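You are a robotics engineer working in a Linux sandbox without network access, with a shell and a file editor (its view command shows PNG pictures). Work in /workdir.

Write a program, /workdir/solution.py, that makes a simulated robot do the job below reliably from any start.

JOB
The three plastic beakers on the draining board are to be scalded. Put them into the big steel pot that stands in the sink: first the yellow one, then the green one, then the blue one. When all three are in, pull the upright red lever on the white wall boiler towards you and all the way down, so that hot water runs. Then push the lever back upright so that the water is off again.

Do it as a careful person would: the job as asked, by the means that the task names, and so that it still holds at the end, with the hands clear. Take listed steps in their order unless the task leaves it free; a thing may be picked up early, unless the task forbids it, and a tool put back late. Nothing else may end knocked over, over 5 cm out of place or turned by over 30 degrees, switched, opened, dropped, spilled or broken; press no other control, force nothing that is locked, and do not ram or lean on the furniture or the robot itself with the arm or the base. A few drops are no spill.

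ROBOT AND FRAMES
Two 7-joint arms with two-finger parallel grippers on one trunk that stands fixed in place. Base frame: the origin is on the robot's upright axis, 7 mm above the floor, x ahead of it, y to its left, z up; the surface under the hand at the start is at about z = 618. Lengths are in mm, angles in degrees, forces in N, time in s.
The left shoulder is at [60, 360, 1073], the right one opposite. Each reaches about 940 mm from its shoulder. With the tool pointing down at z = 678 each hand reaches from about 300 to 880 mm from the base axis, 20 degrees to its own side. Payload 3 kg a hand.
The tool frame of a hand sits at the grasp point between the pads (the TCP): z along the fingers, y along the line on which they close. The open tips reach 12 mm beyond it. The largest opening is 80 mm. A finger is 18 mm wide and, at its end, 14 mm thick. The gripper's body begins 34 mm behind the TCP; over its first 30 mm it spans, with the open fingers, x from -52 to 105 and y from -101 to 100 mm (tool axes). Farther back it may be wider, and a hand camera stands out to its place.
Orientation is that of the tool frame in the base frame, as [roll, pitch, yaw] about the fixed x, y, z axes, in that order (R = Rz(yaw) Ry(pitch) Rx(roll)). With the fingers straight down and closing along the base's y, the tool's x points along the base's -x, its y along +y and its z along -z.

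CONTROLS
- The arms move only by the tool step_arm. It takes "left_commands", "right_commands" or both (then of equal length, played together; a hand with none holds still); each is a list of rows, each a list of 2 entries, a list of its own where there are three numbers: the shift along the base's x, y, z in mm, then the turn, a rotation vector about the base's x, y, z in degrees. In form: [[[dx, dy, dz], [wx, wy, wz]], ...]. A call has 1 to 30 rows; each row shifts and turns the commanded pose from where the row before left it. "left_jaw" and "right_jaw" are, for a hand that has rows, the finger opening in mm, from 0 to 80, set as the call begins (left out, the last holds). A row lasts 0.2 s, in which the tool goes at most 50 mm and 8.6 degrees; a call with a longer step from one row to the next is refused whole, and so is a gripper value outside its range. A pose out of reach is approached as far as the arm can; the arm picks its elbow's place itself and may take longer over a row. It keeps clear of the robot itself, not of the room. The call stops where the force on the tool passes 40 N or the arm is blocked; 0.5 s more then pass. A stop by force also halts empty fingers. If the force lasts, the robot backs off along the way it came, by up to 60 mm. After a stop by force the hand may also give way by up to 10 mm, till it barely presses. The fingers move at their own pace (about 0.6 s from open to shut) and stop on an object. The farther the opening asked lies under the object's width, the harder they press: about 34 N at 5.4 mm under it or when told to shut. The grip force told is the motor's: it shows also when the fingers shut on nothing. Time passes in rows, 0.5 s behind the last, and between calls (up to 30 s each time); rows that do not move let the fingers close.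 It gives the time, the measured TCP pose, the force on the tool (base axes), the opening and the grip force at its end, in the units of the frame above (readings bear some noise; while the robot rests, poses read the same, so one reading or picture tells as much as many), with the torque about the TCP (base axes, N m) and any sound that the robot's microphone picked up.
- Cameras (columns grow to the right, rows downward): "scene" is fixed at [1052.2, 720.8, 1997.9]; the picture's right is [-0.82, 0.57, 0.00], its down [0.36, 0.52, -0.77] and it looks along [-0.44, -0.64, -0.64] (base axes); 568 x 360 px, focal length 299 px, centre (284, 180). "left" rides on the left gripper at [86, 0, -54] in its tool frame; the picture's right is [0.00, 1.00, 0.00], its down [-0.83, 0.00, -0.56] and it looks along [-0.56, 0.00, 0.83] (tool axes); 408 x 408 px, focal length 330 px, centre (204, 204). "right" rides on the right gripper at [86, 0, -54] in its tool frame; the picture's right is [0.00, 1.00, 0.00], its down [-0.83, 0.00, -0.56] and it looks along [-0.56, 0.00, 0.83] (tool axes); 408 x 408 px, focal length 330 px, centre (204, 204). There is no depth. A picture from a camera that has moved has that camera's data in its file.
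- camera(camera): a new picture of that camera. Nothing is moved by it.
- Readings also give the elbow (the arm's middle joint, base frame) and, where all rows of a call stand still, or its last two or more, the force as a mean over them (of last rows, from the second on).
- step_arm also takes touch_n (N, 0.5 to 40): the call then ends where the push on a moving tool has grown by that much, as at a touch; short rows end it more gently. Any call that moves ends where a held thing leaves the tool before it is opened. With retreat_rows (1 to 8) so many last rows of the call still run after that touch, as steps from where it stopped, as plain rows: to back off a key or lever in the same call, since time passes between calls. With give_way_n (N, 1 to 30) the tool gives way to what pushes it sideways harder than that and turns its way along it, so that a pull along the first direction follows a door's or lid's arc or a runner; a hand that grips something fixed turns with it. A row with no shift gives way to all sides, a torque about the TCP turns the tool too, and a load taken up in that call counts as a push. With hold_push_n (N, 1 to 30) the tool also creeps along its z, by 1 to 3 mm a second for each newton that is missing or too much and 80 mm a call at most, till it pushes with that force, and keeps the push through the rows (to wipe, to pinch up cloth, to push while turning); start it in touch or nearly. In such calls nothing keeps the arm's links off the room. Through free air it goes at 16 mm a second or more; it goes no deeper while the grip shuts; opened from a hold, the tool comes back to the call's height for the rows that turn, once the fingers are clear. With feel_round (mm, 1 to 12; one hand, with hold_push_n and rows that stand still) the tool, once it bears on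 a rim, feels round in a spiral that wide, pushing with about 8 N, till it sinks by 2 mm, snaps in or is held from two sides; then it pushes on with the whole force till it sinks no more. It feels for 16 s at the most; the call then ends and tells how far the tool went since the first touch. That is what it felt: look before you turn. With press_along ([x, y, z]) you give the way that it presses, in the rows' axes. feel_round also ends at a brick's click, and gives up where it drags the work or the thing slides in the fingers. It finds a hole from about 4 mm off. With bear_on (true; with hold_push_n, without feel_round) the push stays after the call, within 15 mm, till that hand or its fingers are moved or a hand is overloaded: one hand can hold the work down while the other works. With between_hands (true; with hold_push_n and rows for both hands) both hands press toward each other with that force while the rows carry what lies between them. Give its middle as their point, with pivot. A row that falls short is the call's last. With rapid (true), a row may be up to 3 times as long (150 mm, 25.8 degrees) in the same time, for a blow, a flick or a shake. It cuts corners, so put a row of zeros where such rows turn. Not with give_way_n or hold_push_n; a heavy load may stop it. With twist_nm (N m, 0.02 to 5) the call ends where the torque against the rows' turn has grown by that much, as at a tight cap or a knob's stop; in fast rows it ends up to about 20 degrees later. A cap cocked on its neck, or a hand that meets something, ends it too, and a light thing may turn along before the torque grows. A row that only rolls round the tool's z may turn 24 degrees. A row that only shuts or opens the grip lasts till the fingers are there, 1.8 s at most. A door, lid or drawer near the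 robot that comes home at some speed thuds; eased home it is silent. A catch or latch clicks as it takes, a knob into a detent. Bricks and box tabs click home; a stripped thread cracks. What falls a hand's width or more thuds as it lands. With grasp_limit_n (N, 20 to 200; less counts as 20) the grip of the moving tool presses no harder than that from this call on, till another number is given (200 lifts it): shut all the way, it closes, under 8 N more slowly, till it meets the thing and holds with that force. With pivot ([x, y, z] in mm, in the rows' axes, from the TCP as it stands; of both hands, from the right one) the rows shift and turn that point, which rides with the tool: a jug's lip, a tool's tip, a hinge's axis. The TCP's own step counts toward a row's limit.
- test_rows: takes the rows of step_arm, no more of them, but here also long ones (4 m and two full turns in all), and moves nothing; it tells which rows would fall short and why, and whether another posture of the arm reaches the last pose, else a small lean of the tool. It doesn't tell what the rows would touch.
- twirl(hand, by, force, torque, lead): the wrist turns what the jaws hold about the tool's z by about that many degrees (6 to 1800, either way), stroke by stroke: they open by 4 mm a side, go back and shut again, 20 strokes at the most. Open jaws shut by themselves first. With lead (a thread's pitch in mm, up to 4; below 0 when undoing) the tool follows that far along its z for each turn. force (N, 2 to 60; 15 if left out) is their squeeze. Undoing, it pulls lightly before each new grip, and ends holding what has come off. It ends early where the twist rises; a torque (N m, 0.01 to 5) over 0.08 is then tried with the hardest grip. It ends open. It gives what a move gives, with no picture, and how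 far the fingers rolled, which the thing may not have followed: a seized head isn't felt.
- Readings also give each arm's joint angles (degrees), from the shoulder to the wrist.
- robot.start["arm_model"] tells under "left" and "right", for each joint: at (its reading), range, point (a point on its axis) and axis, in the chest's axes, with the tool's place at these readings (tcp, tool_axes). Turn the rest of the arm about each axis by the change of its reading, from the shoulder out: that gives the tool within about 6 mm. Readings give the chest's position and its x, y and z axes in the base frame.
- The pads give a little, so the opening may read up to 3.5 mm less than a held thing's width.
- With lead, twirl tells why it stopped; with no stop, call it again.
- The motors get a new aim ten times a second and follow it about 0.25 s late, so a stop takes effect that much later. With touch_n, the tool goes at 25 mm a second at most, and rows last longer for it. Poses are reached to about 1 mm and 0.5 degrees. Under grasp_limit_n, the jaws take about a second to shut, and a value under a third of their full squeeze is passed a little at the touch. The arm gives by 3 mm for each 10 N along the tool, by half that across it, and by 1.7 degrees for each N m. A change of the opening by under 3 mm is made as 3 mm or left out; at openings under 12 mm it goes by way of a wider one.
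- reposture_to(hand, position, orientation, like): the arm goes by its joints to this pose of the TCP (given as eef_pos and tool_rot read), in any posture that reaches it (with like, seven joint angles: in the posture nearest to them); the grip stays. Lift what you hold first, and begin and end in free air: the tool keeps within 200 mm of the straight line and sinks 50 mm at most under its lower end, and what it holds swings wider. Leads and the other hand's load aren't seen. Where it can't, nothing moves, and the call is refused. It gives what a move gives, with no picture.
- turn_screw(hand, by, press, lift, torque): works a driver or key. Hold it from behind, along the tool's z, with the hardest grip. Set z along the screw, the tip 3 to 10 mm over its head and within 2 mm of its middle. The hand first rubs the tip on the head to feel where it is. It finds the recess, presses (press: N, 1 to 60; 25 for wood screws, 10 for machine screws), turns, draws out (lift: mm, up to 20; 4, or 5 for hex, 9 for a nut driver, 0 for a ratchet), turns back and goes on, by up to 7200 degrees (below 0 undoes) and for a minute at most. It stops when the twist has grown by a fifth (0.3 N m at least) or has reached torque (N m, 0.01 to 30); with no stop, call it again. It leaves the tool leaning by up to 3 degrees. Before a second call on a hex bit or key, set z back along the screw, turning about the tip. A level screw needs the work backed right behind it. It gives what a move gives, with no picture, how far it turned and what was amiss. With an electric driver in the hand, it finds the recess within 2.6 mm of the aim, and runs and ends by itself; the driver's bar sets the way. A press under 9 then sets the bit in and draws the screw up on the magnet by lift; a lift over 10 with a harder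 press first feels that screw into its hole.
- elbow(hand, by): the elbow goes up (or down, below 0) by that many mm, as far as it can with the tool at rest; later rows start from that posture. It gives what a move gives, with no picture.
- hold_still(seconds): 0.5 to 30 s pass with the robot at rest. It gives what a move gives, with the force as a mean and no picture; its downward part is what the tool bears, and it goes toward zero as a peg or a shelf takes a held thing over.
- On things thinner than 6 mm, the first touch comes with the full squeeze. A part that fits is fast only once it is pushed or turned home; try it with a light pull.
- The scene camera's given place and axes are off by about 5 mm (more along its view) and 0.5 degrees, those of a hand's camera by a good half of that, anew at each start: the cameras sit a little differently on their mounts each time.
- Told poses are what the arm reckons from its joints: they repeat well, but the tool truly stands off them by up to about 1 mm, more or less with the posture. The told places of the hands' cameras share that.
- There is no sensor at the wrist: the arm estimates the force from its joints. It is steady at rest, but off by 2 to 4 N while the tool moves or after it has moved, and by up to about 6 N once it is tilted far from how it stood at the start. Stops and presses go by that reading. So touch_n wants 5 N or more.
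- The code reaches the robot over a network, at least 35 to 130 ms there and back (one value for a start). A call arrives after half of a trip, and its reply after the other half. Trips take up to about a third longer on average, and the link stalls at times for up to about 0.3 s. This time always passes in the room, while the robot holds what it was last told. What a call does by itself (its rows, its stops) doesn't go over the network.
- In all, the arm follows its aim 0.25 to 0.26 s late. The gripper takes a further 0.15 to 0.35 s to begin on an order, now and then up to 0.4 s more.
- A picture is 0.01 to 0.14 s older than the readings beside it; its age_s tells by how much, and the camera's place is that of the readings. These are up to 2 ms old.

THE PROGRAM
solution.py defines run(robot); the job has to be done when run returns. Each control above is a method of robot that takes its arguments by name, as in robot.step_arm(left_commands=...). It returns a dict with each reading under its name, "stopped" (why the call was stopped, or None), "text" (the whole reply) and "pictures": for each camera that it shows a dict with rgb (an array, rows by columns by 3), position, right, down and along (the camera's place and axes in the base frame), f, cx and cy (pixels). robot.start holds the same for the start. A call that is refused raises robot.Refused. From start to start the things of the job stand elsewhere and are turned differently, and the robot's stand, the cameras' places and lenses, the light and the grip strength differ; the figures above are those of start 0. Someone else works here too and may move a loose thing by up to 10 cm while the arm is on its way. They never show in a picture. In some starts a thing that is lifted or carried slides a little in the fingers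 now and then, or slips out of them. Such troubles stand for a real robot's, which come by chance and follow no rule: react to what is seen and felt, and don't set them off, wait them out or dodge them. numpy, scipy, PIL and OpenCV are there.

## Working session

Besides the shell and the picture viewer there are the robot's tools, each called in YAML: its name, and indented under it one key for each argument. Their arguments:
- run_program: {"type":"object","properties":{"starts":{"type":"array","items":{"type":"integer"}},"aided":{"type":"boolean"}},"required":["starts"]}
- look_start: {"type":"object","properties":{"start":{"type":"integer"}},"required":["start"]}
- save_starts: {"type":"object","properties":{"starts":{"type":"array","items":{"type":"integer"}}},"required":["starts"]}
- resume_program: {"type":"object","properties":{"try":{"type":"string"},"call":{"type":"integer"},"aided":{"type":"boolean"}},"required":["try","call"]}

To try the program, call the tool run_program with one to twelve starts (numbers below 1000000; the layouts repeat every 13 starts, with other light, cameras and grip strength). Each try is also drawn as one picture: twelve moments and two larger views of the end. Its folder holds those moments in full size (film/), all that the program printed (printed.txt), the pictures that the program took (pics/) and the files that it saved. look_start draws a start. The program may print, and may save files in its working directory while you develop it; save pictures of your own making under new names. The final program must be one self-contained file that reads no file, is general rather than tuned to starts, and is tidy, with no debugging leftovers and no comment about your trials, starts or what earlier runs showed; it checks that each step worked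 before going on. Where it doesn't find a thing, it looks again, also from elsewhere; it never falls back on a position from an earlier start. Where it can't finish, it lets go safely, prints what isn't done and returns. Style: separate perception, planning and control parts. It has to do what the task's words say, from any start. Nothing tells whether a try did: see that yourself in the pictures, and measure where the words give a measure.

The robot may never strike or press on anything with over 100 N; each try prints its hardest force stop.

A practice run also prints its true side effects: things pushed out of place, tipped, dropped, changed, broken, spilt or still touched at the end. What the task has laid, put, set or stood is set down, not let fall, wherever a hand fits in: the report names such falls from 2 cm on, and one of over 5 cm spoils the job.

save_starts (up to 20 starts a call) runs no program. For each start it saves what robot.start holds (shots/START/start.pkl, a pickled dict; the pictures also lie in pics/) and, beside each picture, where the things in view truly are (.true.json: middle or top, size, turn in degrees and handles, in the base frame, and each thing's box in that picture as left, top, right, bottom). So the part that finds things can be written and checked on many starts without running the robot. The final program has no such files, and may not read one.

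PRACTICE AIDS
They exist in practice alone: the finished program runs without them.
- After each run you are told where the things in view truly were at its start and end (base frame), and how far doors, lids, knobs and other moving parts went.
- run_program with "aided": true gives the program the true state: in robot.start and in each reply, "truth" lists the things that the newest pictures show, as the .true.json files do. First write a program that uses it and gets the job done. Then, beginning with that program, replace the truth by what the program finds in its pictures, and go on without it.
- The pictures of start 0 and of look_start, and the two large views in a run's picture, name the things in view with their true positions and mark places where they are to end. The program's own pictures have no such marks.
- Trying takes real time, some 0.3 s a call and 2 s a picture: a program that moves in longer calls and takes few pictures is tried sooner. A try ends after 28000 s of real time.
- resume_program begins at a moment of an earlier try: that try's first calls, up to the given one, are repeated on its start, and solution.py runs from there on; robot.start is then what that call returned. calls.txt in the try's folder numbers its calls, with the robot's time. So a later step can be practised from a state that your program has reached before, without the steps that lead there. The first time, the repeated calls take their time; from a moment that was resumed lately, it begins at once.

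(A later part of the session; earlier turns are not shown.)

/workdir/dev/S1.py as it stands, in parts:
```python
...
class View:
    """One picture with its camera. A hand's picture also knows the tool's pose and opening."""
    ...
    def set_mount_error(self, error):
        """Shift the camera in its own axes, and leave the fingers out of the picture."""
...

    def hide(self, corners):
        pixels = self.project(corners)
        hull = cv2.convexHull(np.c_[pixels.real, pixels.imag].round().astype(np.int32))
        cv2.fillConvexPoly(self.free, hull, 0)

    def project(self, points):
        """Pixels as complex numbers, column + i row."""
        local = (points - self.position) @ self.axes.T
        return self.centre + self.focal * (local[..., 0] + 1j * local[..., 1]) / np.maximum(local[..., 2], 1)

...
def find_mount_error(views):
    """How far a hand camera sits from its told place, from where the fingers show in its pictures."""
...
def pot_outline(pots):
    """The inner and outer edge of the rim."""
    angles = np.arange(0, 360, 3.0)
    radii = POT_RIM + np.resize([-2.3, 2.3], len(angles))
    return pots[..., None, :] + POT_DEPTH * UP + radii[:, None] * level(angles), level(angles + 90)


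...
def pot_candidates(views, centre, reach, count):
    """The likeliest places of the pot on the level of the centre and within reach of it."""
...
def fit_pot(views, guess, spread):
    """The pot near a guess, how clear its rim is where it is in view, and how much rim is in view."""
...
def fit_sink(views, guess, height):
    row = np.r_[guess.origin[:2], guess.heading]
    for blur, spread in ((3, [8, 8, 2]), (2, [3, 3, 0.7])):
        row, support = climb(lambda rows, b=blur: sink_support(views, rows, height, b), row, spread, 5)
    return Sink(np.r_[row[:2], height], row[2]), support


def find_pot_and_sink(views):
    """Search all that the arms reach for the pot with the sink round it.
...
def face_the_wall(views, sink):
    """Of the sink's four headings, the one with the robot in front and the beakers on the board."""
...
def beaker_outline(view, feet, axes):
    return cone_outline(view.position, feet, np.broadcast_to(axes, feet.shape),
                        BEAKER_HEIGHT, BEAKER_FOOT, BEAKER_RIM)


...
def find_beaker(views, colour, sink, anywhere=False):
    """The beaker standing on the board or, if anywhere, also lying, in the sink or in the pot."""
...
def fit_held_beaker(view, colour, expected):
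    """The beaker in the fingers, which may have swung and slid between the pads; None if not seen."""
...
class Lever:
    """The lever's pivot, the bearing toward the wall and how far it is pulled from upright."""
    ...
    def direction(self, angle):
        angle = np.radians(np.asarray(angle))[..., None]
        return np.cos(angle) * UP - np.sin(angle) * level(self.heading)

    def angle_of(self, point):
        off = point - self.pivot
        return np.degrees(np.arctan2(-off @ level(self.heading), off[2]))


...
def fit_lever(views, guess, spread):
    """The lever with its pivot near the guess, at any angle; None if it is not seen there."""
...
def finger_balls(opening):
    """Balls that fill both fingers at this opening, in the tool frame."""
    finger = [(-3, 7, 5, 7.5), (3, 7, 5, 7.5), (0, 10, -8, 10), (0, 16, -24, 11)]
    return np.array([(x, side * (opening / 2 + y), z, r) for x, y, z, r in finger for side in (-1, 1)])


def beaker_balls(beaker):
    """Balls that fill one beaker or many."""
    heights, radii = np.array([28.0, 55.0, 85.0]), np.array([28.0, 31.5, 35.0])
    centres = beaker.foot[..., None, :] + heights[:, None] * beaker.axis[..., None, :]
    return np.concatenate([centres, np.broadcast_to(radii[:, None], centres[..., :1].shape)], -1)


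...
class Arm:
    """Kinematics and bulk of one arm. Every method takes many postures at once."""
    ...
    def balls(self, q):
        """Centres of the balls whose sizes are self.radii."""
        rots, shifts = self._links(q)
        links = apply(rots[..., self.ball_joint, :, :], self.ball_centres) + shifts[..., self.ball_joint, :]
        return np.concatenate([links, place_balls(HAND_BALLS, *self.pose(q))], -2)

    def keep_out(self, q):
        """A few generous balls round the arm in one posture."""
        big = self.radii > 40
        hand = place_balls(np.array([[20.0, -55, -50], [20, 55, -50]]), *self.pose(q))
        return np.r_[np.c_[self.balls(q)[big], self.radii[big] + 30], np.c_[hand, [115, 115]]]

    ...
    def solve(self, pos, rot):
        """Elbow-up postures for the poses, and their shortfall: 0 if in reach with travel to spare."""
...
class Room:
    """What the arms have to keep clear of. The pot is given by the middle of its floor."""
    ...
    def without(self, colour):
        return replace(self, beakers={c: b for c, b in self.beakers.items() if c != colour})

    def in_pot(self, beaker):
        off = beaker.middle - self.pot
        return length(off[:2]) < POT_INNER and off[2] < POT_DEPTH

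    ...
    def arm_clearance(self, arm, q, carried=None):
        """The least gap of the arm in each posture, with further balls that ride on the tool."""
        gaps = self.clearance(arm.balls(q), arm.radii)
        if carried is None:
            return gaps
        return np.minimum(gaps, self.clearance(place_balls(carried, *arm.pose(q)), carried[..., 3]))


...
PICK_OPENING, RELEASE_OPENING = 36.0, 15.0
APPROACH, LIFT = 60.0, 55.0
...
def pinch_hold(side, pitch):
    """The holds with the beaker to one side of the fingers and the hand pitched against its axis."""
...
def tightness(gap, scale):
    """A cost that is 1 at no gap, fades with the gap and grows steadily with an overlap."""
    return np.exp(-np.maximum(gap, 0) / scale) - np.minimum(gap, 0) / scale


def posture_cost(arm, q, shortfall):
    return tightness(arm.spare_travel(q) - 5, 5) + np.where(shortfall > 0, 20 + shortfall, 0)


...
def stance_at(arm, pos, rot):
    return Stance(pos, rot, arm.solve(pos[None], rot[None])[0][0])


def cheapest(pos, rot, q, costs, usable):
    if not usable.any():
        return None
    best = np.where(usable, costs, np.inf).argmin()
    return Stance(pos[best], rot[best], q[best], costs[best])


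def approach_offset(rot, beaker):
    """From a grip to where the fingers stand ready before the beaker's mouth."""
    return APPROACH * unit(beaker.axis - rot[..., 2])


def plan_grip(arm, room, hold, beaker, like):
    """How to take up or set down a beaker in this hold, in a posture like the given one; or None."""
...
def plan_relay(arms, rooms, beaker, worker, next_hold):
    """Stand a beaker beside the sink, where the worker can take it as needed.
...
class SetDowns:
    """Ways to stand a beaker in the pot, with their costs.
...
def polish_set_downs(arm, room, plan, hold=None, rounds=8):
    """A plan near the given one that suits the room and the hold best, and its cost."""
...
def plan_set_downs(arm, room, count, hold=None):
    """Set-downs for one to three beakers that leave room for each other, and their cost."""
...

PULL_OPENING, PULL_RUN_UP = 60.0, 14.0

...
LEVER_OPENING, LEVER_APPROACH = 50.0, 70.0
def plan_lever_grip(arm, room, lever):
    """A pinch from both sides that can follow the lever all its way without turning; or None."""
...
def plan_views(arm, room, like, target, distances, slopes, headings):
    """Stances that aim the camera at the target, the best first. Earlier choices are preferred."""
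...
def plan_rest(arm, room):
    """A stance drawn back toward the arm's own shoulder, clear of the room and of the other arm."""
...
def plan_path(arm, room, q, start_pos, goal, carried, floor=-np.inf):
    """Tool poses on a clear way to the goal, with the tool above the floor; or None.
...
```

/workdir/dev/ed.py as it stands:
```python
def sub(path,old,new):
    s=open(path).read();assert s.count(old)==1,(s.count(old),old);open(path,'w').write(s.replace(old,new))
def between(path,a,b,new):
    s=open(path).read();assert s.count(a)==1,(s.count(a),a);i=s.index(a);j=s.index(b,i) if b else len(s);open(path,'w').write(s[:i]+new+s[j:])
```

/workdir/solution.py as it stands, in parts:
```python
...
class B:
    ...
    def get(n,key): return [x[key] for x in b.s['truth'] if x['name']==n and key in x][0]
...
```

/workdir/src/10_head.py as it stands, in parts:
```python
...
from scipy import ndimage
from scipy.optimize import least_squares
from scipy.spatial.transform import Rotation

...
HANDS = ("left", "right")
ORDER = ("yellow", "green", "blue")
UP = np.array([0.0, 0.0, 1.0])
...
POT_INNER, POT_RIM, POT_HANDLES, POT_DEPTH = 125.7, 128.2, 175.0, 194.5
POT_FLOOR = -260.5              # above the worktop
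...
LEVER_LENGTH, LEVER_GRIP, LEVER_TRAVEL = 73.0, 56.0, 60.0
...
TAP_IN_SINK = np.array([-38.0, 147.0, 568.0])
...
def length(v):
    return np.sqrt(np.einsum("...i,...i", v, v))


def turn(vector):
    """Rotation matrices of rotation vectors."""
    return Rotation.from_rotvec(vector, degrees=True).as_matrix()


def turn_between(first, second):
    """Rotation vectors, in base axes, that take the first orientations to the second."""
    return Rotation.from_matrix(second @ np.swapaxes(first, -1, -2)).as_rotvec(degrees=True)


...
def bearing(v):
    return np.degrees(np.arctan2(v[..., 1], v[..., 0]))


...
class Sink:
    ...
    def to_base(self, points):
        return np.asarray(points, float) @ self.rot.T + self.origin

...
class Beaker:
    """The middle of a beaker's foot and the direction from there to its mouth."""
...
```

```bash
cd /workdir && cat dev/lib.py dev/ed.py dev/mont.py dev/base.py dev/p2.py; cat solution.py | head -150
```

```text
import json,pickle,numpy as np,cv2
from PIL import Image
def load(s):
    d=pickle.load(open(f'/workdir/shots/{s}/start.pkl','rb'))
    t=json.load(open(f'/workdir/shots/{s}/pics/000_scene.true.json'))['things']
    return d,t
REF={'stock pot':(0,0,0),'boiler tap':(-19.6,80.5,828.6),'wiper paper roll':(41.7,658.8,363),'pot sink mixer spout':(250.3,29,519.7)}
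def frame(t):
    A=[];B=[]
    for x in t:
        if x['name'] in REF: A.append(REF[x['name']]);B.append(x.get('pivot',x.get('centre',x.get('top'))))
    b=[x['centre'] for x in t if x['name']=='beaker']
    if len(b)>=2 and abs(np.linalg.norm(np.subtract(b[0],b[1]))-126.5)<3:
        A+=[(-199.6,203.3,310.7),(-220,328,310.8)];B+=b[:2]
    A=np.array(A,float);B=np.array(B,float);a=A-A.mean(0);b=B-B.mean(0)
    yaw=np.arctan2((a[:,0]*b[:,1]-a[:,1]*b[:,0]).sum(),(a[:,:2]*b[:,:2]).sum())
    c,s=np.cos(yaw),np.sin(yaw);R=np.array([[c,-s,0],[s,c,0],[0,0,1]])
    return B.mean(0)-R@A.mean(0),R,yaw
def proj(p,P):
    P=np.atleast_2d(P)-np.array(p['position'])
    z=P@np.array(p['along'])
    return np.stack([p['cx']+p['f']*(P@np.array(p['right']))/z,p['cy']+p['f']*(P@np.array(p['down']))/z],-1)
def ray(p,u,v):
    d=np.array(p['along'])+(u-p['cx'])/p['f']*np.array(p['right'])+(v-p['cy'])/p['f']*np.array(p['down'])
    return d/np.linalg.norm(d)
def onz(p,u,v,z):
    d=ray(p,u,v);o=np.array(p['position']);return o+d*(z-o[2])/d[2]
def tri(obs):
    A=np.zeros((3,3));b=np.zeros(3)
    for o,d in obs:
        M=np.eye(3)-np.outer(d,d);A+=M;b+=M@o
    return np.linalg.solve(A,b)
def loadpic(path):
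    p=json.load(open(path[:-4]+'.json'));p={k:(np.array(v) if isinstance(v,list) else v) for k,v in p.items()}
    p['rgb']=np.array(Image.open(path).convert('RGB'));return p
def ortho(p,o,ex,ey,xr,yr,res=1.0):
    xs=np.arange(xr[0],xr[1],res);ys=np.arange(yr[0],yr[1],res)
    X,Y=np.meshgrid(xs,ys);P=o+X[...,None]*ex+Y[...,None]*ey
    uv=proj(p,P.reshape(-1,3)).reshape(*X.shape,2).astype(np.float32)-0.5
    return cv2.remap(p['rgb'],uv[...,0],uv[...,1],cv2.INTER_CUBIC)
def grid(p,o,ex,ey,xr,yr,res,step,gain=1):
    im=ortho(p,np.array(o,float),np.array(ex,float),np.array(ey,float),xr,yr,res)
    im=np.ascontiguousarray((255*np.clip(im/255.,0,1)**(1/gain)).astype(np.uint8));ov=im.copy()
    for k in range(int(np.ceil(xr[0]/step))*step,xr[1],step):
        x=int((k-xr[0])/res);cv2.line(ov,(x,0),(x,9999),(0,255,0) if k else (255,0,0),1)
    for k in range(int(np.ceil(yr[0]/step))*step,yr[1],step):
        y=int((k-yr[0])/res);cv2.line(ov,(0,y),(9999,y),(0,255,0) if k else (255,0,0),1)
    im=cv2.addWeighted(im,.65,ov,.35,0)
    for k in range(int(np.ceil(xr[0]/step))*step,xr[1],step): cv2.putText(im,str(k),(int((k-xr[0])/res)-8,10),0,.35,(255,0,255))
    for k in range(int(np.ceil(yr[0]/step))*step,yr[1],step): cv2.putText(im,str(k),(0,int((k-yr[0])/res)+4),0,.35,(255,0,255))
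    return im
STANDS=[11,51,14,8,15,24,3,16,5,9,4,0,6,84,12,1,10,23,2,82,26,27]
def true_room(S,s):
    d,t=load(s);o,R,yaw=frame(t)
    sink=S.Sink(o+R@[18.5,-66.5,260.4],np.degrees(yaw))
    bs=[x for x in t if x['name']=='beaker']
    room=S.Room(sink,o+R@[-2,4.5,0],{c:S.Beaker(np.array([*b['centre'][:2],sink.origin[2]])) for c,b in zip(S.ORDER,bs)})
    return d,room
def sub(path,old,new):
    s=open(path).read();assert s.count(old)==1,(s.count(old),old);open(path,'w').write(s.replace(old,new))
def between(path,a,b,new):
    s=open(path).read();assert s.count(a)==1,(s.count(a),a);i=s.index(a);j=s.index(b,i) if b else len(s);open(path,'w').write(s[:i]+new+s[j:])
import sys,numpy as np,os
from PIL import Image,ImageDraw
out,cols,scale=sys.argv[1],int(sys.argv[2]),float(sys.argv[3])
ims=[]
for f in sys.argv[4:]:
    im=Image.open(f).convert('RGB')
    if im.size==(408,408): im=im.rotate(180)
    im=im.resize((int(im.width*scale),int(im.height*scale)),Image.LANCZOS)
    ImageDraw.Draw(im).text((2,im.height-12),f.replace('runs/','').replace('pics/','')[:-4],fill=(255,0,255));ims.append(im)
w=max(i.width for i in ims);h=max(i.height for i in ims)
M=Image.new('RGB',(w*cols,h*((len(ims)+cols-1)//cols)))
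for i,im in enumerate(ims):M.paste(im,(i%cols*w,i//cols*h))
M.save(out)
import numpy as np
from scipy.spatial.transform import Rotation as Rot
CAM=np.array([86.,0,-54]);CA=np.degrees(np.arctan2(.5607,.828))
def tool(yaw,tilt,spin=0):
    return Rot.from_euler('ZYZ',[yaw,-tilt,spin],degrees=True).as_matrix()@np.diag([-1.,1,-1])
def view(c,t):
    c=np.array(c,float);d=np.array(t)-c
    R=tool(np.degrees(np.arctan2(d[1],d[0])),np.degrees(np.arctan2(np.hypot(d[0],d[1]),-d[2]))-CA)
    return c-R@CAM,R
class B:
    def __init__(s,r): s.r=r;s.s=r.start
    def pose(s,h): return np.array(s.s[h+'_eef_pos']),Rot.from_euler('xyz',s.s[h+'_tool_rot'],degrees=True).as_matrix()
    def go(s,h,p,R=None,v=45,w=8,jaw=None,quiet=False,**k):
        p0,R0=s.pose(h)
        if R is None:R=R0
        d=np.array(p)-p0;r=Rot.from_matrix(R@R0.T).as_rotvec(degrees=True)
        n=int(max(1,np.ceil(np.linalg.norm(d)/v),np.ceil(np.linalg.norm(r)/w)))
        rows=[[(d/n).tolist(),(r/n).tolist()]]*n
        if jaw is not None:k[h+'_jaw']=jaw
        for i in range(0,n,30):
            s.s=s.r.step_arm(**{h+'_commands':rows[i:i+30]},**k)
            if s.s['stopped']:break
        if not quiet:s.say(h)
    def say(s,h): print(s.s['t'],h,s.s[h+'_eef_pos'],s.s[h+'_joint angles'],s.s[h+'_contact_force'],s.s[h+'_gripper_width'],s.s[h+'_grip_force'],s.s['stopped'],list(s.s['pictures']))
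import sys,os,time; sys.path.insert(0,'dev');sys.path.insert(0,'.')
os.system('cat src/10_head.py src/20_see.py src/30_arm.py src/40_plan.py > dev/S1.py')
from lib import *
import S1 as S
from S1 import *
np.set_printoptions(suppress=True,precision=0,linewidth=200)
def show(tag,arm,room):
    t0=time.time();plan,c=plan_set_downs(arm,room,3);sd=SetDowns(arm,room,plan)
    print(tag,f'cost {c:.1f} t {time.time()-t0:.1f} gap',sd.gap,'r',length(plan[:,:2]),'lean',length(plan[:,3:5]),'drop',np.maximum(plan[:,5],0),'pitch',plan[:,7],'spare',arm.spare_travel(sd.q),'d',length(sd.feet-np.roll(sd.feet,1,0)),flush=True);return c
for s in map(int,sys.argv[1:]):
    d,room=true_room(S,s);arm=min((Arm(d,h) for h in HANDS),key=lambda a:length(a.shoulder-room.pot))
    if show(f'{s} {arm.name}',arm,room.without('yellow'))>2:
        for dr,st in pot_pull_options(arm,room,38): show(f'   pull {bearing(dr)-room.sink.heading:.0f} {st.cost:.1f}',arm,replace(room.without('yellow'),pot=room.pot+38*dr))
    L=Lever(room.sink.to_base(TAP_IN_SINK),room.sink.heading,0)
    print('      lever',[(h,round(st.cost,1),np.degrees(st.q)) for h in HANDS for st in [plan_lever_grip(Arm(d,h),room,L)] if st])
import numpy as np
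from scipy.spatial.transform import Rotation as Rot
CAM=np.array([86.,0,-54]);CA=np.degrees(np.arctan2(.5607,.828))
def tool(yaw,tilt,spin=0):
    return Rot.from_euler('ZYZ',[yaw,-tilt,spin],degrees=True).as_matrix()@np.diag([-1.,1,-1])
def view(c,t):
    c=np.array(c,float);d=np.array(t)-c
    R=tool(np.degrees(np.arctan2(d[1],d[0])),np.degrees(np.arctan2(np.hypot(d[0],d[1]),-d[2]))-CA)
    return c-R@CAM,R
class B:
    def __init__(s,r): s.r=r;s.s=r.start
    def pose(s,h): return np.array(s.s[h+'_eef_pos']),Rot.from_euler('xyz',s.s[h+'_tool_rot'],degrees=True).as_matrix()
    def go(s,h,p,R=None,v=45,w=8,jaw=None,quiet=False,**k):
        p0,R0=s.pose(h)
        if R is None:R=R0
        d=np.array(p)-p0;r=Rot.from_matrix(R@R0.T).as_rotvec(degrees=True)
        n=int(max(1,np.ceil(np.linalg.norm(d)/v),np.ceil(np.linalg.norm(r)/w)))
        rows=[[(d/n).tolist(),(r/n).tolist()]]*n
        if jaw is not None:k[h+'_jaw']=jaw
        for i in range(0,n,30):
            s.s=s.r.step_arm(**{h+'_commands':rows[i:i+30]},**k)
            if s.s['stopped']:break
        if not quiet:s.say(h)
    def say(s,h): print(s.s['t'],h,s.s[h+'_eef_pos'],s.s[h+'_joint angles'],s.s[h+'_contact_force'],s.s[h+'_gripper_width'],s.s[h+'_grip_force'],s.s['stopped'],list(s.s['pictures']))
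def run(robot):
    b=B(robot);out=[]
    def get(n,key): return [x[key] for x in b.s['truth'] if x['name']==n and key in x][0]
    b.go('right',(780,-373,1000),tool(0,0),jaw=0,quiet=1)
    for tilt,spin,off in ((0,0,(10,0)),(15,0,(25,0)),(0,60,(5,9))):
        R=tool(0,tilt,spin)
        c=np.array(get('stock pot','top'));b.go('right',c+[*off,300],R,quiet=1);b.go('right',c+[*off,90],R,v=20,quiet=1)
        for a in (180,90,0,270):
            c=np.array(get('stock pot','top'));b.go('right',c+[*off,90],R,v=10,quiet=1)
            d=np.array([np.cos(np.radians(a+spin)),np.sin(np.radians(a+spin)),0])
            b.go('right',c+[*off,90]+d*(45 if a%180==0 else 32),R,v=4,quiet=1);p=b.pose('right')[0];f=b.s['right_contact_force'];st=b.s['stopped']
            b.go('right',p-d*8,R,v=4,quiet=1);c2=np.array(get('stock pot','top'))
            print(tilt,spin,a,'pot moved',c2-c,'tcp-pot',(p-c2).round(1),'along',round((p-c2)@d,1),f,st)
        b.go('right',c2+[*off,90],R,v=10,quiet=1);b.go('right',c2+[*off,300],R,quiet=1)
    b.go('right',(600,-330,1300),tool(0,30),quiet=1)
    piv=np.array([790.3,-292,1456.4]);R=tool(-1,80);ax=tool(-1,0)[:,1];fw=-tool(-1,0)[:,0]
    b.go('right',piv+[0,0,56]-80*fw,R,jaw=50,quiet=1);robot.camera(camera='right')
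    b.go('right',piv+[0,0,56],R,v=20,quiet=1);b.go('right',piv+[0,0,56],R,jaw=0)
    for a in (10,20,30,40,50,58,64,68,50,30,15,3,-3,-7):
        b.go('right',piv+56*(np.cos(np.radians(a))*np.array([0,0,1])-np.sin(np.radians(a))*fw),R,v=6,quiet=1)
        print(a,get('boiler tap','now'),b.s['right_contact_force'],b.s['right_gripper_width'],b.s['stopped'],[v for k,v in b.s.items() if 'ound' in k or 'hear' in k])
        if a==64: robot.camera(camera='right');robot.camera(camera='scene');print(list(b.s.keys())[19:])
    b.go('right',b.pose('right')[0],jaw=50,quiet=1);b.go('right',piv+[0,0,56]-120*fw,quiet=1);robot.camera(camera='right')
```

View /workdir/start0/pics/000_scene.png

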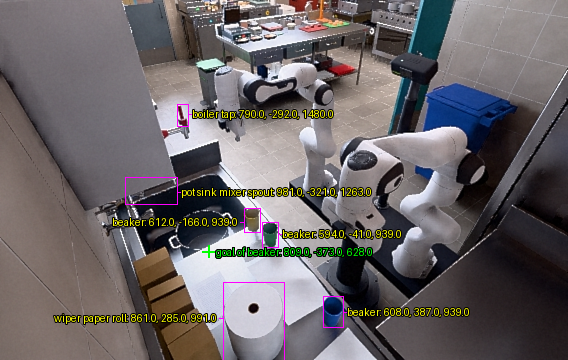

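```bash
cd /workdir && ls runs/*/ runs/*/pics && cat shots/0/pics/000_scene.true.json | head -c 5000
```

```text
runs/006_start0/:
calls.txt
film
film.png
pics
printed.txt
solution.py

runs/006_start0/pics:
000_left.json
000_left.png
000_right.json
000_right.png
000_scene.json
000_scene.png
002_right.json
002_right.png
004_right.json
004_right.png
007_right.json
007_right.png
009_right.json
009_right.png
012_right.json
012_right.png
016_left.json
016_left.png
018_left.json
018_left.png
022_left.json
022_left.png
024_left.json
024_left.png
025_scene.json
025_scene.png

runs/007_start0/:
calls.txt
film
film.png
pics
printed.txt
solution.py
st.pkl

runs/007_start0/pics:
000_left.json
000_left.png
000_right.json
000_right.png
000_scene.json
000_scene.png
005_left.json
005_left.png
008_right.json
008_right.png
014_right.json
014_right.png
015_left.json
015_left.png
030_right.json
030_right.png
031_left.json
031_left.png
044_right.json
044_right.png
056_scene.json
056_scene.png

runs/008_start0/:
calls.txt
film
film.png
pics
printed.txt
solution.py

runs/008_start0/pics:
000_left.json
000_left.png
000_right.json
000_right.png
000_scene.json
000_scene.png
065_right.json
065_right.png
077_right.json
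077_right.png
078_scene.json
078_scene.png
089_right.json
089_right.png
{"time_s": 0.0, "things": [{"name": "beaker", "centre": [612.0, -166.0, 939.0], "size": [72.0, 68.0, 100.0], "yaw": -1.0, "tilt": 0, "foot_top_z": [888.0, 989.0], "box": [244, 208, 260, 232]}, {"name": "stock pot", "top": [809.0, -373.0, 628.0], "size": [190.0, 190.0], "yaw": -1.0}, {"name": "beaker", "centre": [594.0, -41.0, 939.0], "size": [72.0, 68.0, 100.0], "yaw": -1.0, "tilt": 0, "foot_top_z": [888.0, 989.0], "box": [262, 222, 278, 247]}, {"name": "beaker", "centre": [608.0, 387.0, 939.0], "size": [72.0, 68.0, 100.0], "yaw": -73.0, "tilt": 0, "foot_top_z": [888.0, 989.0], "box": [323, 296, 343, 327]}, {"name": "boiler tap", "centre": [790.0, -292.0, 1480.0], "handles": [[790.0, -292.0, 1508.0]], "moves": "turns", "axis": [-0.02, -1.0, 0.0], "pivot": [790.0, -292.0, 1456.0], "now": 0.0, "shut_open": [0.0, 60.0], "box": [177, 104, 188, 126]}, {"name": "pot sink mixer spout", "centre": [981.0, -321.0, 1263.0], "handles": [[980.0, -321.0, 1307.0]], "moves": "turns", "axis": [0.0, 0.0, 1.0], "pivot": [1060.0, -348.0, 1147.0], "now": -18.0, "shut_open": [-80.0, 80.0], "box": [125, 177, 177, 204]}, {"name": "wiper paper roll", "centre": [861.0, 285.0, 991.0], "size": [190.0, 190.0, 205.0], "yaw": -1.0, "tilt": 0, "foot_top_z": [888.0, 1093.0], "box": [223, 282, 284, 360]}]}
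```

```bash
cd /workdir && python dev/mont.py pics/m.png 4 0.9 runs/008_start0/pics/065_right.png runs/008_start0/pics/077_right.png runs/008_start0/pics/089_right.png runs/006_start0/pics/002_right.png runs/006_start0/pics/004_right.png runs/006_start0/pics/007_right.png runs/007_start0/pics/014_right.png runs/007_start0/pics/030_right.png
```

```text
(no output)
```

View /workdir/pics/m.png

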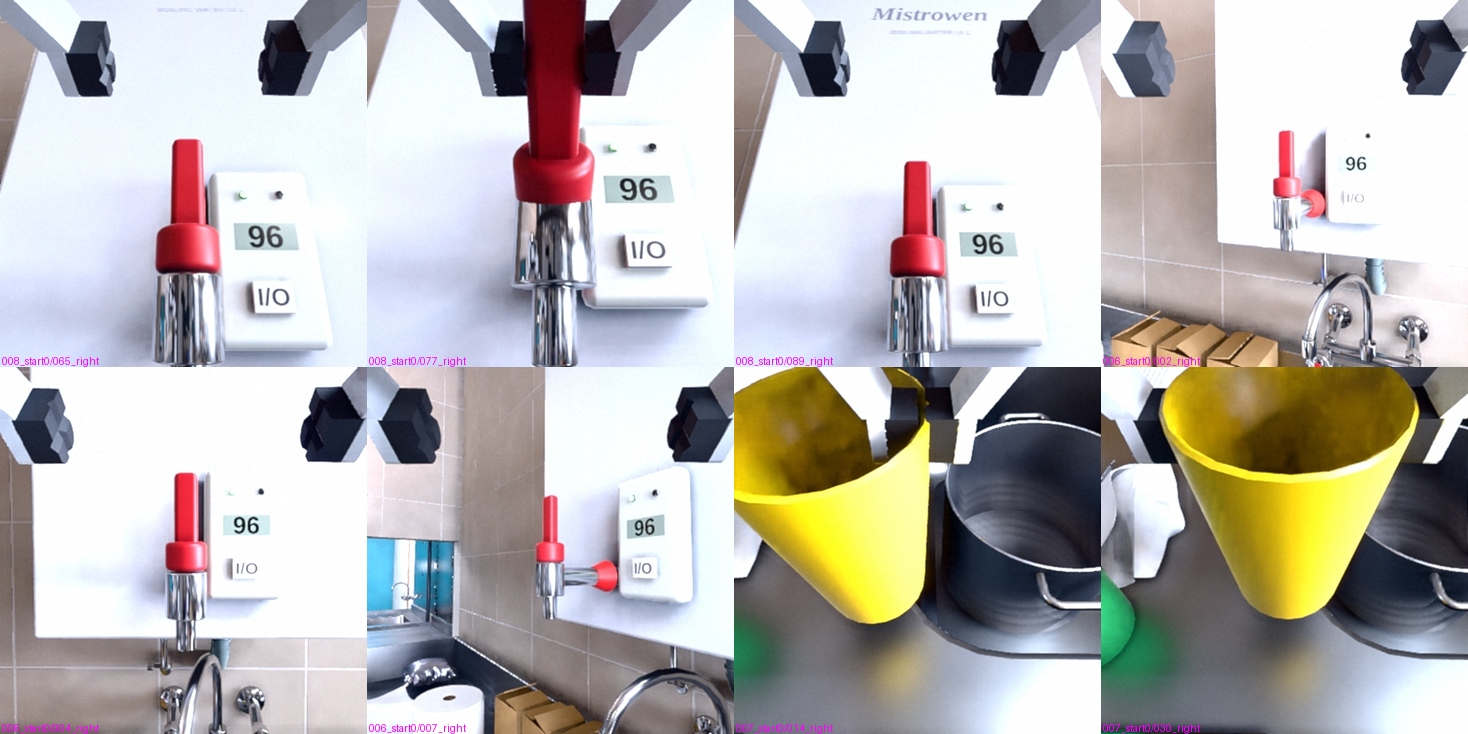

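```bash
cd /workdir && cat > src/50_control.py <<'EOF'

# ======================================================================================
# Control
# ======================================================================================

FREE, CARRYING, NEAR, FEELING, CREEPING = 42.0, 30.0, 15.0, 5.0, 1.5      # speeds in mm a row
TURN_SPEED = 7.0                                                          # degrees a row
TOUCH = 7.0                                                               # N


class Trouble(Exception):
    """A step that can't be done as things stand."""


def eased_times(duration):
    """Row ends that cover a duration in steps of one at most, gently at both ends."""
    count = int(np.ceil(duration + (1 if duration > 1.5 else 0)))
    steps = np.ones(count)
    steps[[0, -1]] = 0.5
    return duration * np.r_[0, np.cumsum(steps)] / steps.sum()


def rows_along(positions, rots, speed):
    """The rows that lead through the poses, in as many calls as they need."""
    efforts = np.maximum(length(np.diff(positions, axis=0)) / speed,
                         length(turn_between(rots[:-1], rots[1:])) / min(TURN_SPEED, speed / 3))
    clock = np.r_[0, np.cumsum(efforts + 1e-6)]
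    parts = int(np.ceil(clock[-1] / 28))
    for part in range(parts):
        times = np.minimum(part * clock[-1] / parts + eased_times(clock[-1] / parts), clock[-1])
        places = np.stack([np.interp(times, clock, axis) for axis in positions.T], 1)
        turns = Slerp(clock, Rotation.from_matrix(rots))(times).as_matrix()
        yield np.stack([np.diff(places, axis=0), turn_between(turns[:-1], turns[1:])], 1).tolist()


class Hand:
    """Moves one hand, keeps its newest readings and takes its pictures."""

    def __init__(self, robot, name):
        self.robot, self.name = robot, name
        self.arm = Arm(robot.start, name)
        self._note(robot.start)
        self.first_view = View(robot.start["pictures"][name], (self.pos, self.rot), self.width)
        self._finger_views = []
        self.calibrate(self.first_view)

    def _note(self, reading):
        self.pos = np.array(reading[f"{self.name}_eef_pos"], float)
        self.rot = Rotation.from_euler("xyz", reading[f"{self.name}_tool_rot"], degrees=True).as_matrix()
        self.q = np.radians(reading[f"{self.name}_joint angles"])
        self.width = float(reading[f"{self.name}_gripper_width"])
        self.force = np.array(reading[f"{self.name}_contact_force"], float)
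        self.aim = self.pos, self.rot
        self.reading = reading  #DBG

    def calibrate(self, view):
        """Improve the camera's place with a picture of the empty fingers."""
        self._finger_views.append(view)
        self.mount_error = find_mount_error(self._finger_views)
        for seen in self._finger_views:
            seen.set_mount_error(self.mount_error)

    def look(self):
        picture = self.robot.camera(camera=self.name)["pictures"][self.name]
        view = View(picture, (self.pos, self.rot), self.width, self.mount_error)
        if self.width > 70 and len(self._finger_views) < 4:
            self.calibrate(view)
        keep(picture, self)  #DBG
        return view

    def _step(self, rows, **options):
        reading = self.robot.step_arm(**{f"{self.name}_commands": rows}, **options)
        self._note(reading)
        if reading["stopped"]: log("   stop:", reading["stopped"][:70], self.pos, self.force, self.width)  #DBG
        return reading["stopped"]

    def follow(self, positions, rots, speed, touch=None, loaded=False):
        """Lead the tool through the poses. Returns whether it came to their end.

        Under a load the tool lags behind its aim, and the next move has to go on from the aim.
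        """
        positions = np.r_[[self.aim[0]], positions]
        rots = np.r_[[self.aim[1]], np.broadcast_to(rots, (len(positions) - 1, 3, 3))]
        options = {"touch_n": float(touch)} if touch else {}
        if any(self._step(rows, **options) for rows in rows_along(positions, rots, speed)):
            return False
        if loaded:
            self.aim = positions[-1], rots[-1]
        return True

    def move(self, pos, rot=None, speed=NEAR, touch=None):
        return self.follow([pos], self.rot if rot is None else rot, speed, touch)

    def set_opening(self, opening):
        still = [[[0.0] * 3] * 2]
        for _ in range(3):
            before = self.width
            if abs(before - opening) < 1.5:
                break
            self._step(2 * still, **{f"{self.name}_jaw": float(opening)})
            if abs(self.width - before) < 0.5:
                break

    def set_elbow(self):
        """Bring the elbow to where the plans take it to be, with the tool at rest."""
        q, shortfall = self.arm.solve(self.pos[None], self.rot[None])
        if shortfall[0] > 0 or length(self.arm.balls(q[0]) - self.arm.balls(self.q)).max() < 15:
            return
        was = np.degrees(self.q), self.pos  #DBG
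        try:
            self._note(self.robot.reposture_to(
                hand=self.name, position=self.pos.tolist(), like=np.degrees(q[0]).tolist(),
                orientation=Rotation.from_matrix(self.rot).as_euler("xyz", degrees=True).tolist()))
        except self.robot.Refused as e:  #DBG
            log("   refused", e)  #DBG
            self._note(self.robot.elbow(hand=self.name, by=100))  #DBG
        except self.robot.Refused:
            self._note(self.robot.elbow(hand=self.name, by=100))
        log("   elbow", was[0], "want", np.degrees(q[0]), "got", np.degrees(self.q), self.pos - was[1])  #DBG

    @property
    def pinches(self):
        return 0.8 < self.width < 8
EOF
cat > src/60_job.py <<'EOF'


# ======================================================================================
# The job
# ======================================================================================

class Job:
    """The steps of the job, each checked before the next begins."""

    def __init__(self, robot):
        self.robot = robot
        self.hands = {name: Hand(robot, name) for name in HANDS}
        self.room = None
        self.worker = None              # the hand that reaches into the pot
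        self.busy = None                # the hand that is out of its rest
        self.hold = None                # of the beaker in the busy hand

    # ---- getting about

    def room_for(self, hand):
        """The room with the other arm where it is now."""
        other = next(h for h in self.hands.values() if h is not hand)
        return replace(self.room, other_arm=other.arm.keep_out(other.q))

    def use(self, hand):
        """Only one hand at a time leaves its rest."""
        if self.busy not in (None, hand):
            self.rest(self.busy)
        self.busy = hand

    def rest(self, hand):
        self.busy = hand
        self.travel(hand, plan_rest(hand.arm, self.room))
        self.busy = None

    def travel(self, hand, goal):
        """Go to a stance by a clear way."""
        self.use(hand)
        carried, speed, floor = finger_balls(hand.width), FREE, -np.inf
        if self.hold:
            carried, speed = np.r_[carried, beaker_balls(self.hold)], CARRYING
            floor = min(hand.pos[2], goal.pos[2]) - 10
        path = plan_path(hand.arm, self.room_for(hand), hand.q, hand.pos, goal, carried, floor)
        if path is None:
            log("   no path", hand.name, np.degrees(hand.q), np.degrees(goal.q))  #DBG
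            raise Trouble("there is no clear way for the arm")
        if not hand.follow(*path, speed) or length(hand.pos - goal.pos) > 12:
            raise Trouble("the arm was stopped on its way")
        hand.set_elbow()

    def travel_to_any(self, hand, goals):
        """Go to the first of the stances that there is a clear way to. Returns whether there was one."""
        self.use(hand)
        for goal in goals[:8]:
            if plan_path(hand.arm, self.room_for(hand), hand.q, hand.pos, goal, finger_balls(hand.width)):
                self.travel(hand, goal)
                return True
        return False

    def look_at(self, hand, target, distances, slopes, headings=None):
        """A list with the picture of the target, or an empty one if the hand can't get a view of it."""
        self.use(hand)
        if headings is None:
            headings = bearing(target - hand.arm.shoulder) + np.array([0, 25, -25, 50, -50, 80, -80])
        hand.set_opening(80)
        stances = plan_views(hand.arm, self.room_for(hand), hand.q, target, distances, slopes, headings)
        return [hand.look()] if self.travel_to_any(hand, stances) else []

    def scene_view(self):
        return View(self.robot.camera(camera="scene")["pictures"]["scene"])

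    def nearest_hand(self, point):
        return min(self.hands.values(), key=lambda hand: length(hand.arm.shoulder - point))

    # ---- finding things

    def find_the_workplace(self):
        """Find the pot and the sink, if need be by turning the hands' cameras round where they are."""
        views = [View(self.robot.start["pictures"]["scene"])] + [hand.first_view for hand in self.hands.values()]
        for spin in (45, -90, 130, None):
            found = find_pot_and_sink(views)
            sink = found and face_the_wall(views, found[1])
            if sink:
                break
            if spin is None:
                raise Trouble("the sink with the pot is not to be seen")
            for hand in self.hands.values():
                hand.move(hand.pos, turn(spin * UP) @ hand.rot, FREE)
                views.append(hand.look())
        beakers = {colour: find_beaker(views, colour, sink) for colour in ORDER}
        self.room = Room(sink, found[0], {colour: b for colour, b in beakers.items() if b})
        self.worker = self.nearest_hand(self.room.pot)
        log("first", self.worker.name, self.room.pot, sink, {c: b.foot for c, b in self.room.beakers.items()})  #DBG
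        for hand in self.hands.values():
            self.rest(hand)
        self.survey_sink()
        self.pot_home = self.room.pot

    def survey_sink(self):
        """Measure the pot and the sink from two sides."""
        rim, views = self.room.pot + POT_DEPTH * UP, []
        toward = bearing(rim - self.worker.arm.shoulder)
        for side in (-1, 1):
            views += self.look_at(self.worker, rim, (420, 370, 470), (52, 45, 60), toward + side * np.array([30, 15, 0]))
        pot = self.locate_pot(views, 4)
        sink = fit_sink(views, self.room.sink, pot[2] - POT_FLOOR)[0]
        for beaker in self.room.beakers.values():
            beaker.foot[2] = sink.origin[2]
        self.room = replace(self.room, sink=sink, pot=pot)
        log("survey", pot, sink)  #DBG

    def locate_pot(self, views, height_spread=0.3):
        for guess in pot_candidates(views, self.room.pot, (120, 120), 2) if views else []:
            pot, clarity, seen = fit_pot(views, guess, [4, 4, height_spread])
            log("   pot", pot, round(clarity, 2), round(seen, 2))  #DBG
            if clarity > 0.4 and seen > 0.25:
                return pot
        raise Trouble("the pot is not to be seen")

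    def look_into_pot(self, swerve=0):
        """Measure the pot and the beakers in it again. Returns the colours seen there."""
        rim = self.room.pot + POT_DEPTH * UP
        headings = bearing(rim - self.worker.arm.shoulder) + swerve + np.array([0, 25, -25, 50, -50])
        views = self.look_at(self.worker, rim - 40 * UP, (370, 330, 410), (68, 62, 55), headings)
        self.room.pot = self.locate_pot(views)
        views[0].hide_all_but(pot_outline(self.room.pot)[0])
        found = {colour: find_beaker(views, colour, self.room.sink, anywhere=True) for colour in ORDER}
        found = {colour: b for colour, b in found.items() if b and self.room.in_pot(b)}
        log("   in pot", {c: (b.foot - self.room.pot, b.upright) for c, b in found.items()})  #DBG
        self.room.beakers.update(found)
        return set(found)

    def look_for_beaker(self, colour):
        """Measure a beaker from near by: where it was last seen, else wherever it shows."""
        sink = self.room.sink

        def check(place, distances=(340, 400, 460, 540)):
            views = self.look_at(self.nearest_hand(place), place, distances, (52, 45, 60, 38))
            return views and find_beaker(views, colour, sink, anywhere=True)

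        def hints():
            yield self.room.beakers.get(colour)
            yield find_beaker([self.scene_view()], colour, sink, anywhere=True)
            for along in (350, 750, 0, 1000):
                yield check(sink.to_base([-140, along, 0]), (520, 460, 600))

        for hint in hints():
            beaker = hint and check(hint.middle)
            if beaker and length(beaker.middle - hint.middle) > 70:
                self.room.beakers[colour] = beaker
                beaker = check(beaker.middle)
            if beaker:
                log("found", colour, beaker.middle, beaker.upright)  #DBG
                self.room.beakers[colour] = beaker
                return beaker
        raise Trouble(f"the {colour} beaker is not to be seen")

    # ---- handling the beakers

    def pick_up(self, hand, colour, hold, like):
        """Take the beaker by its wall and lift it, following it if it has been moved."""
        self.use(hand)
        hand.set_opening(80)
        beaker = self.room.beakers[colour]
        for _ in range(4):
            grip = plan_grip(hand.arm, self.room_for(hand).without(colour), hold, beaker, like)
            if not grip:
                raise Trouble(f"the {colour} beaker is out of reach")
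            self.travel(hand, stance_at(hand.arm, grip.pos + approach_offset(grip.rot, beaker), grip.rot))
            seen = find_beaker([hand.look()], colour, self.room.sink, anywhere=not beaker.upright)
            if not seen:
                raise Trouble(f"the {colour} beaker is no longer where it was")
            shift = seen.mouth - beaker.mouth
            log("   near", hand.name, seen.middle, "shift", shift, np.degrees(hand.q))  #DBG
            beaker = self.room.beakers[colour] = seen
            if length(shift) < 8:
                break
        else:
            raise Trouble(f"the {colour} beaker doesn't keep still")
        ready = hand.pos + shift
        hand.set_opening(PICK_OPENING)
        if hand.follow([ready, grip.pos + shift], grip.rot, FEELING, TOUCH):
            hand.set_opening(0)
        if not hand.pinches:
            hand.set_opening(PICK_OPENING)
            hand.move(ready)
            raise Trouble(f"the fingers missed the {colour} beaker")
        self.hold = hold
        del self.room.beakers[colour]
        hand.move(hand.pos + LIFT * UP)
        log("   lifted", hand.width, hand.force)  #DBG

    def check_hold(self, hand, colour):
        """See how the beaker hangs in the fingers. Returns the picture without the beaker."""
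        view = hand.look()
        expected = Beaker(hand.pos + hand.rot @ self.hold.foot, hand.rot @ self.hold.axis)
        seen = fit_held_beaker(view, colour, expected) if hand.pinches else None
        if not seen:
            raise Trouble(f"the {colour} beaker has slipped out of the fingers")
        was = self.hold  #DBG
        self.hold = Beaker((seen.foot - hand.pos) @ hand.rot, seen.axis @ hand.rot)
        log("   hold", self.hold.foot - was.foot, np.degrees(self.hold.axis - was.axis), hand.width)  #DBG
        view.hide(beaker_outline(view, seen.foot[None], seen.axis)[0][0])
        return view

    def lower_and_let_go(self, hand, pos, rot, free_height, reach_below):
        """Go straight down to the pose and on till the beaker stands; open, and go up again."""
        start = pos + (hand.pos[2] - pos[2]) * UP
        arrived = (hand.follow([start, pos + free_height * UP], rot, NEAR)
                   and hand.move(pos + 6 * UP, rot, FEELING, TOUCH))
        if arrived:
            hand.move(pos - reach_below * UP, rot, CREEPING, TOUCH - 2)
        log("   down", hand.pos - pos, hand.force, hand.width)  #DBG
        down = hand.pos[2] < pos[2] + 12
        if down:
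            hand.set_opening(RELEASE_OPENING)
            self.hold = None
        hand.move(start, rot)
        if not down:
            raise Trouble("the beaker met something on its way down")

    def relay(self, colour, next_hold):
        """Stand the beaker beside the sink, with whichever hand reaches it."""
        if self.busy:
            self.rest(self.busy)
        arms = {name: hand.arm for name, hand in self.hands.items()}
        rooms = {name: self.room_for(hand).without(colour) for name, hand in self.hands.items()}
        plan = plan_relay(arms, rooms, self.room.beakers[colour], self.worker.name, next_hold)
        if not plan:
            raise Trouble(f"the {colour} beaker is out of reach")
        hand, hold, spot = self.hands[plan[0]], *plan[1:]
        log("relay", hand.name, hold, spot.foot)  #DBG
        self.pick_up(hand, colour, hold, hand.arm.rest)
        put = plan_grip(hand.arm, rooms[hand.name], hold, spot, hand.q)
        self.travel(hand, stance_at(hand.arm, put.pos + LIFT * UP, put.rot))
        self.check_hold(hand, colour)
        put = plan_grip(hand.arm, rooms[hand.name], self.hold, spot, hand.q) or put
        self.travel(hand, stance_at(hand.arm, put.pos + LIFT * UP, put.rot))
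        self.lower_and_let_go(hand, put.pos, put.rot, 25, 6)
        self.room.beakers[colour] = spot

    def stand_in_pot(self, colour, plan):
        """Carry the held beaker over the pot and set it down as planned."""
        hand = self.worker
        self.travel(hand, plan_hover(hand.arm, self.room_for(hand), plan[0], self.hold))
        self.room.pot = self.locate_pot([self.check_hold(hand, colour)])
        room = self.room_for(hand)
        plan, cost = polish_set_downs(hand.arm, room, plan, self.hold)
        if cost > ROOMY:
            plan, cost = min((plan, cost), plan_set_downs(hand.arm, room, len(plan), self.hold), key=lambda p: p[1])
        down = SetDowns(hand.arm, room, plan[:1], self.hold)
        log("   plan", round(cost, 1), plan[0], "gap", down.gap, np.degrees(down.q[0]))  #DBG
        self.travel(hand, plan_hover(hand.arm, room, plan[0], self.hold))
        self.lower_and_let_go(hand, down.pos[0], down.rot[0], 115, min(5, down.gap[0]))
        self.room.beakers[colour] = Beaker(down.feet[0])

    def plan_places(self, colour):
        """Set-downs for this beaker and the ones after it."""
        count = len(ORDER) - ORDER.index(colour)
        return plan_set_downs(self.worker.arm, self.room.without(colour), count)

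    def put_into_pot(self, colour):
        trouble = None
        for _ in range(5):
            try:
                beaker = self.look_for_beaker(colour)
                if self.room.in_pot(beaker):
                    return
                plan, cost = self.plan_places(colour)
                log("plan", round(cost, 1), plan[0])  #DBG
                arm, room = self.worker.arm, self.room.without(colour)
                hold, like = pinch_hold(*plan[0, 6:]), SetDowns(arm, room, plan[:1]).q[0]
                if not (beaker.upright and plan_grip(arm, room, hold, beaker, like)):
                    self.relay(colour, hold)
                self.pick_up(self.worker, colour, hold, like)
                self.stand_in_pot(colour, plan)
                if colour in self.look_into_pot():
                    return
            except Trouble as error:
                log("TROUBLE", error)  #DBG
                trouble = error
                if self.hold and self.busy.pinches:
                    raise
                self.hold = None
        raise trouble or Trouble(f"the {colour} beaker doesn't show in the pot")

    # ---- the lever

    def look_at_lever(self, hand, guess, spread):
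        target, views = guess.pivot + 30 * UP, []
        for swerves in ((30, 20, 10, 45), (-30, -20, -10, -45), (0, 10, -10)):
            views += self.look_at(hand, target, (230, 280, 330), (5, 20, 35), guess.heading + np.array(swerves))
            lever = len(views) > 1 and fit_lever(views, guess, spread)
            if lever:
                log("lever", lever)  #DBG
                return lever
        raise Trouble("the red lever is not to be seen")

    def swing_lever(self, hand, lever, rot, end):
        """Lead the pinched lever to one end of its travel and feel for the stop there."""
        def arc(first, last):
            return lever.pivot + LEVER_GRIP * lever.direction(np.linspace(first, last, 12)[1:])

        start = lever.angle_of(hand.aim[0])
        way = np.sign(end - start)
        hand.follow(arc(start, end - 6 * way), rot, FEELING, loaded=True)
        log("   lever", lever.angle_of(hand.aim[0]), lever.angle_of(hand.pos), hand.force, hand.width, truth(hand, "boiler tap", "now"))  #DBG
        for angle in end + way * np.arange(-3, 14, 2.0):
            hand.follow(arc(lever.angle_of(hand.aim[0]), angle), rot, FEELING, loaded=True)
            push = -way * hand.force @ lever.direction(angle + 90)
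            log("   lever", angle, lever.angle_of(hand.pos), push, hand.force, hand.width, truth(hand, "boiler tap", "now"))  #DBG
            if push > 30:
                break

    def run_the_water(self):
        sink = self.room.sink
        guess = Lever(sink.to_base(TAP_IN_SINK), sink.heading, 0.0)
        hand = self.nearest_hand(guess.pivot)
        lever = self.look_at_lever(hand, guess, 10)
        grip = plan_lever_grip(hand.arm, self.room_for(hand), lever)
        if not grip:
            raise Trouble("the red lever is out of reach")
        ready = grip.pos - LEVER_APPROACH * grip.rot[:, 2]
        self.travel(hand, stance_at(hand.arm, ready, grip.rot))
        hand.set_opening(LEVER_OPENING)
        hand.move(grip.pos, grip.rot, FEELING, TOUCH)
        hand.set_opening(0)
        self.swing_lever(hand, lever, grip.rot, LEVER_TRAVEL)
        self.swing_lever(hand, lever, grip.rot, 0)
        hand.set_opening(LEVER_OPENING)
        hand.move(ready)
        self.look_at_lever(hand, lever, 2)
        self.rest(hand)


def run(robot):
    job = Job(robot)
    try:
        job.find_the_workplace()
        for colour in ORDER:
            job.put_into_pot(colour)
        job.run_the_water()
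    except Trouble as error:
        print("Not done:", error)
EOF
cat > src/15_debug.py <<'EOF'
import pickle, time  #DBG
np.set_printoptions(suppress=True, precision=1, linewidth=220, legacy="1.25")  #DBG
def log(*a): print(*[round(float(x), 2) if isinstance(x, (float, np.floating)) else x for x in a], flush=True)  #DBG
_kept = []  #DBG
def keep(picture, hand):  #DBG
    _kept.append(dict(picture=picture, tool=(hand.pos, hand.rot), opening=hand.width, mount=hand.mount_error, hand=hand.name, t=hand.reading["t"]))  #DBG
    pickle.dump(_kept[-1], open(f"v{len(_kept):02d}.pkl", "wb"))  #DBG
def truth(hand, name, key): return [x[key] for x in hand.reading.get("truth", []) if x["name"] == name and key in x]  #DBG
EOF
cat > dev/build.sh <<'EOF'
#!/bin/bash
cd /workdir
if [ "$1" = final ]; then cat src/*.py | grep -v '#DBG' > solution.py; else cat src/*.py > solution.py; fi
cat src/*.py > dev/S1.py
python -c "import ast;ast.parse(open('/workdir/solution.py').read())" && wc -l solution.py
EOF
chmod +x dev/build.sh
python - <<'EOF'
import sys;sys.path.insert(0,'dev')
from ed import *
sub('src/10_head.py','from scipy.optimize import least_squares\nfrom scipy.spatial.transform import Rotation','from scipy.spatial.transform import Rotation, Slerp')
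between('src/20_see.py','    def hide(self, corners):','    def project(','''    def cover(self, corners):
        """A mask of the convex shape that the corners span in the picture."""
        pixels = self.project(corners)
        hull = cv2.convexHull(np.c_[pixels.real, pixels.imag].round().astype(np.int32))
        return cv2.fillConvexPoly(np.zeros_like(self.free), hull, 1)

    def hide(self, corners):
        self.free *= 1 - self.cover(corners)

    def hide_all_but(self, corners):
        self.free *= self.cover(corners)

''')
sub('src/40_plan.py','PULL_OPENING, PULL_RUN_UP =','''def plan_hover(arm, room, row, hold):
    """A stance straight above a set-down, with the beaker clear of the pot's rim."""
    down = SetDowns(arm, room, row[None], hold)
    pos = down.pos[0] + (POT_DEPTH + np.arange(110, 19, -15.0))[:, None] * UP
    rot = np.tile(down.rot[0], (len(pos), 1, 1))
    q, shortfall = arm.solve(pos, rot)
    costs = 0.05 * np.arange(len(pos)) + 2 * tightness(room.arm_clearance(arm, q), 12) + posture_cost(arm, q, shortfall)
    return cheapest(pos, rot, q, costs, np.ones(len(pos), bool))


ROOMY = 2.5
PULL_OPENING, PULL_RUN_UP =''')
EOF
dev/build.sh
```

```text
1565 solution.py
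```

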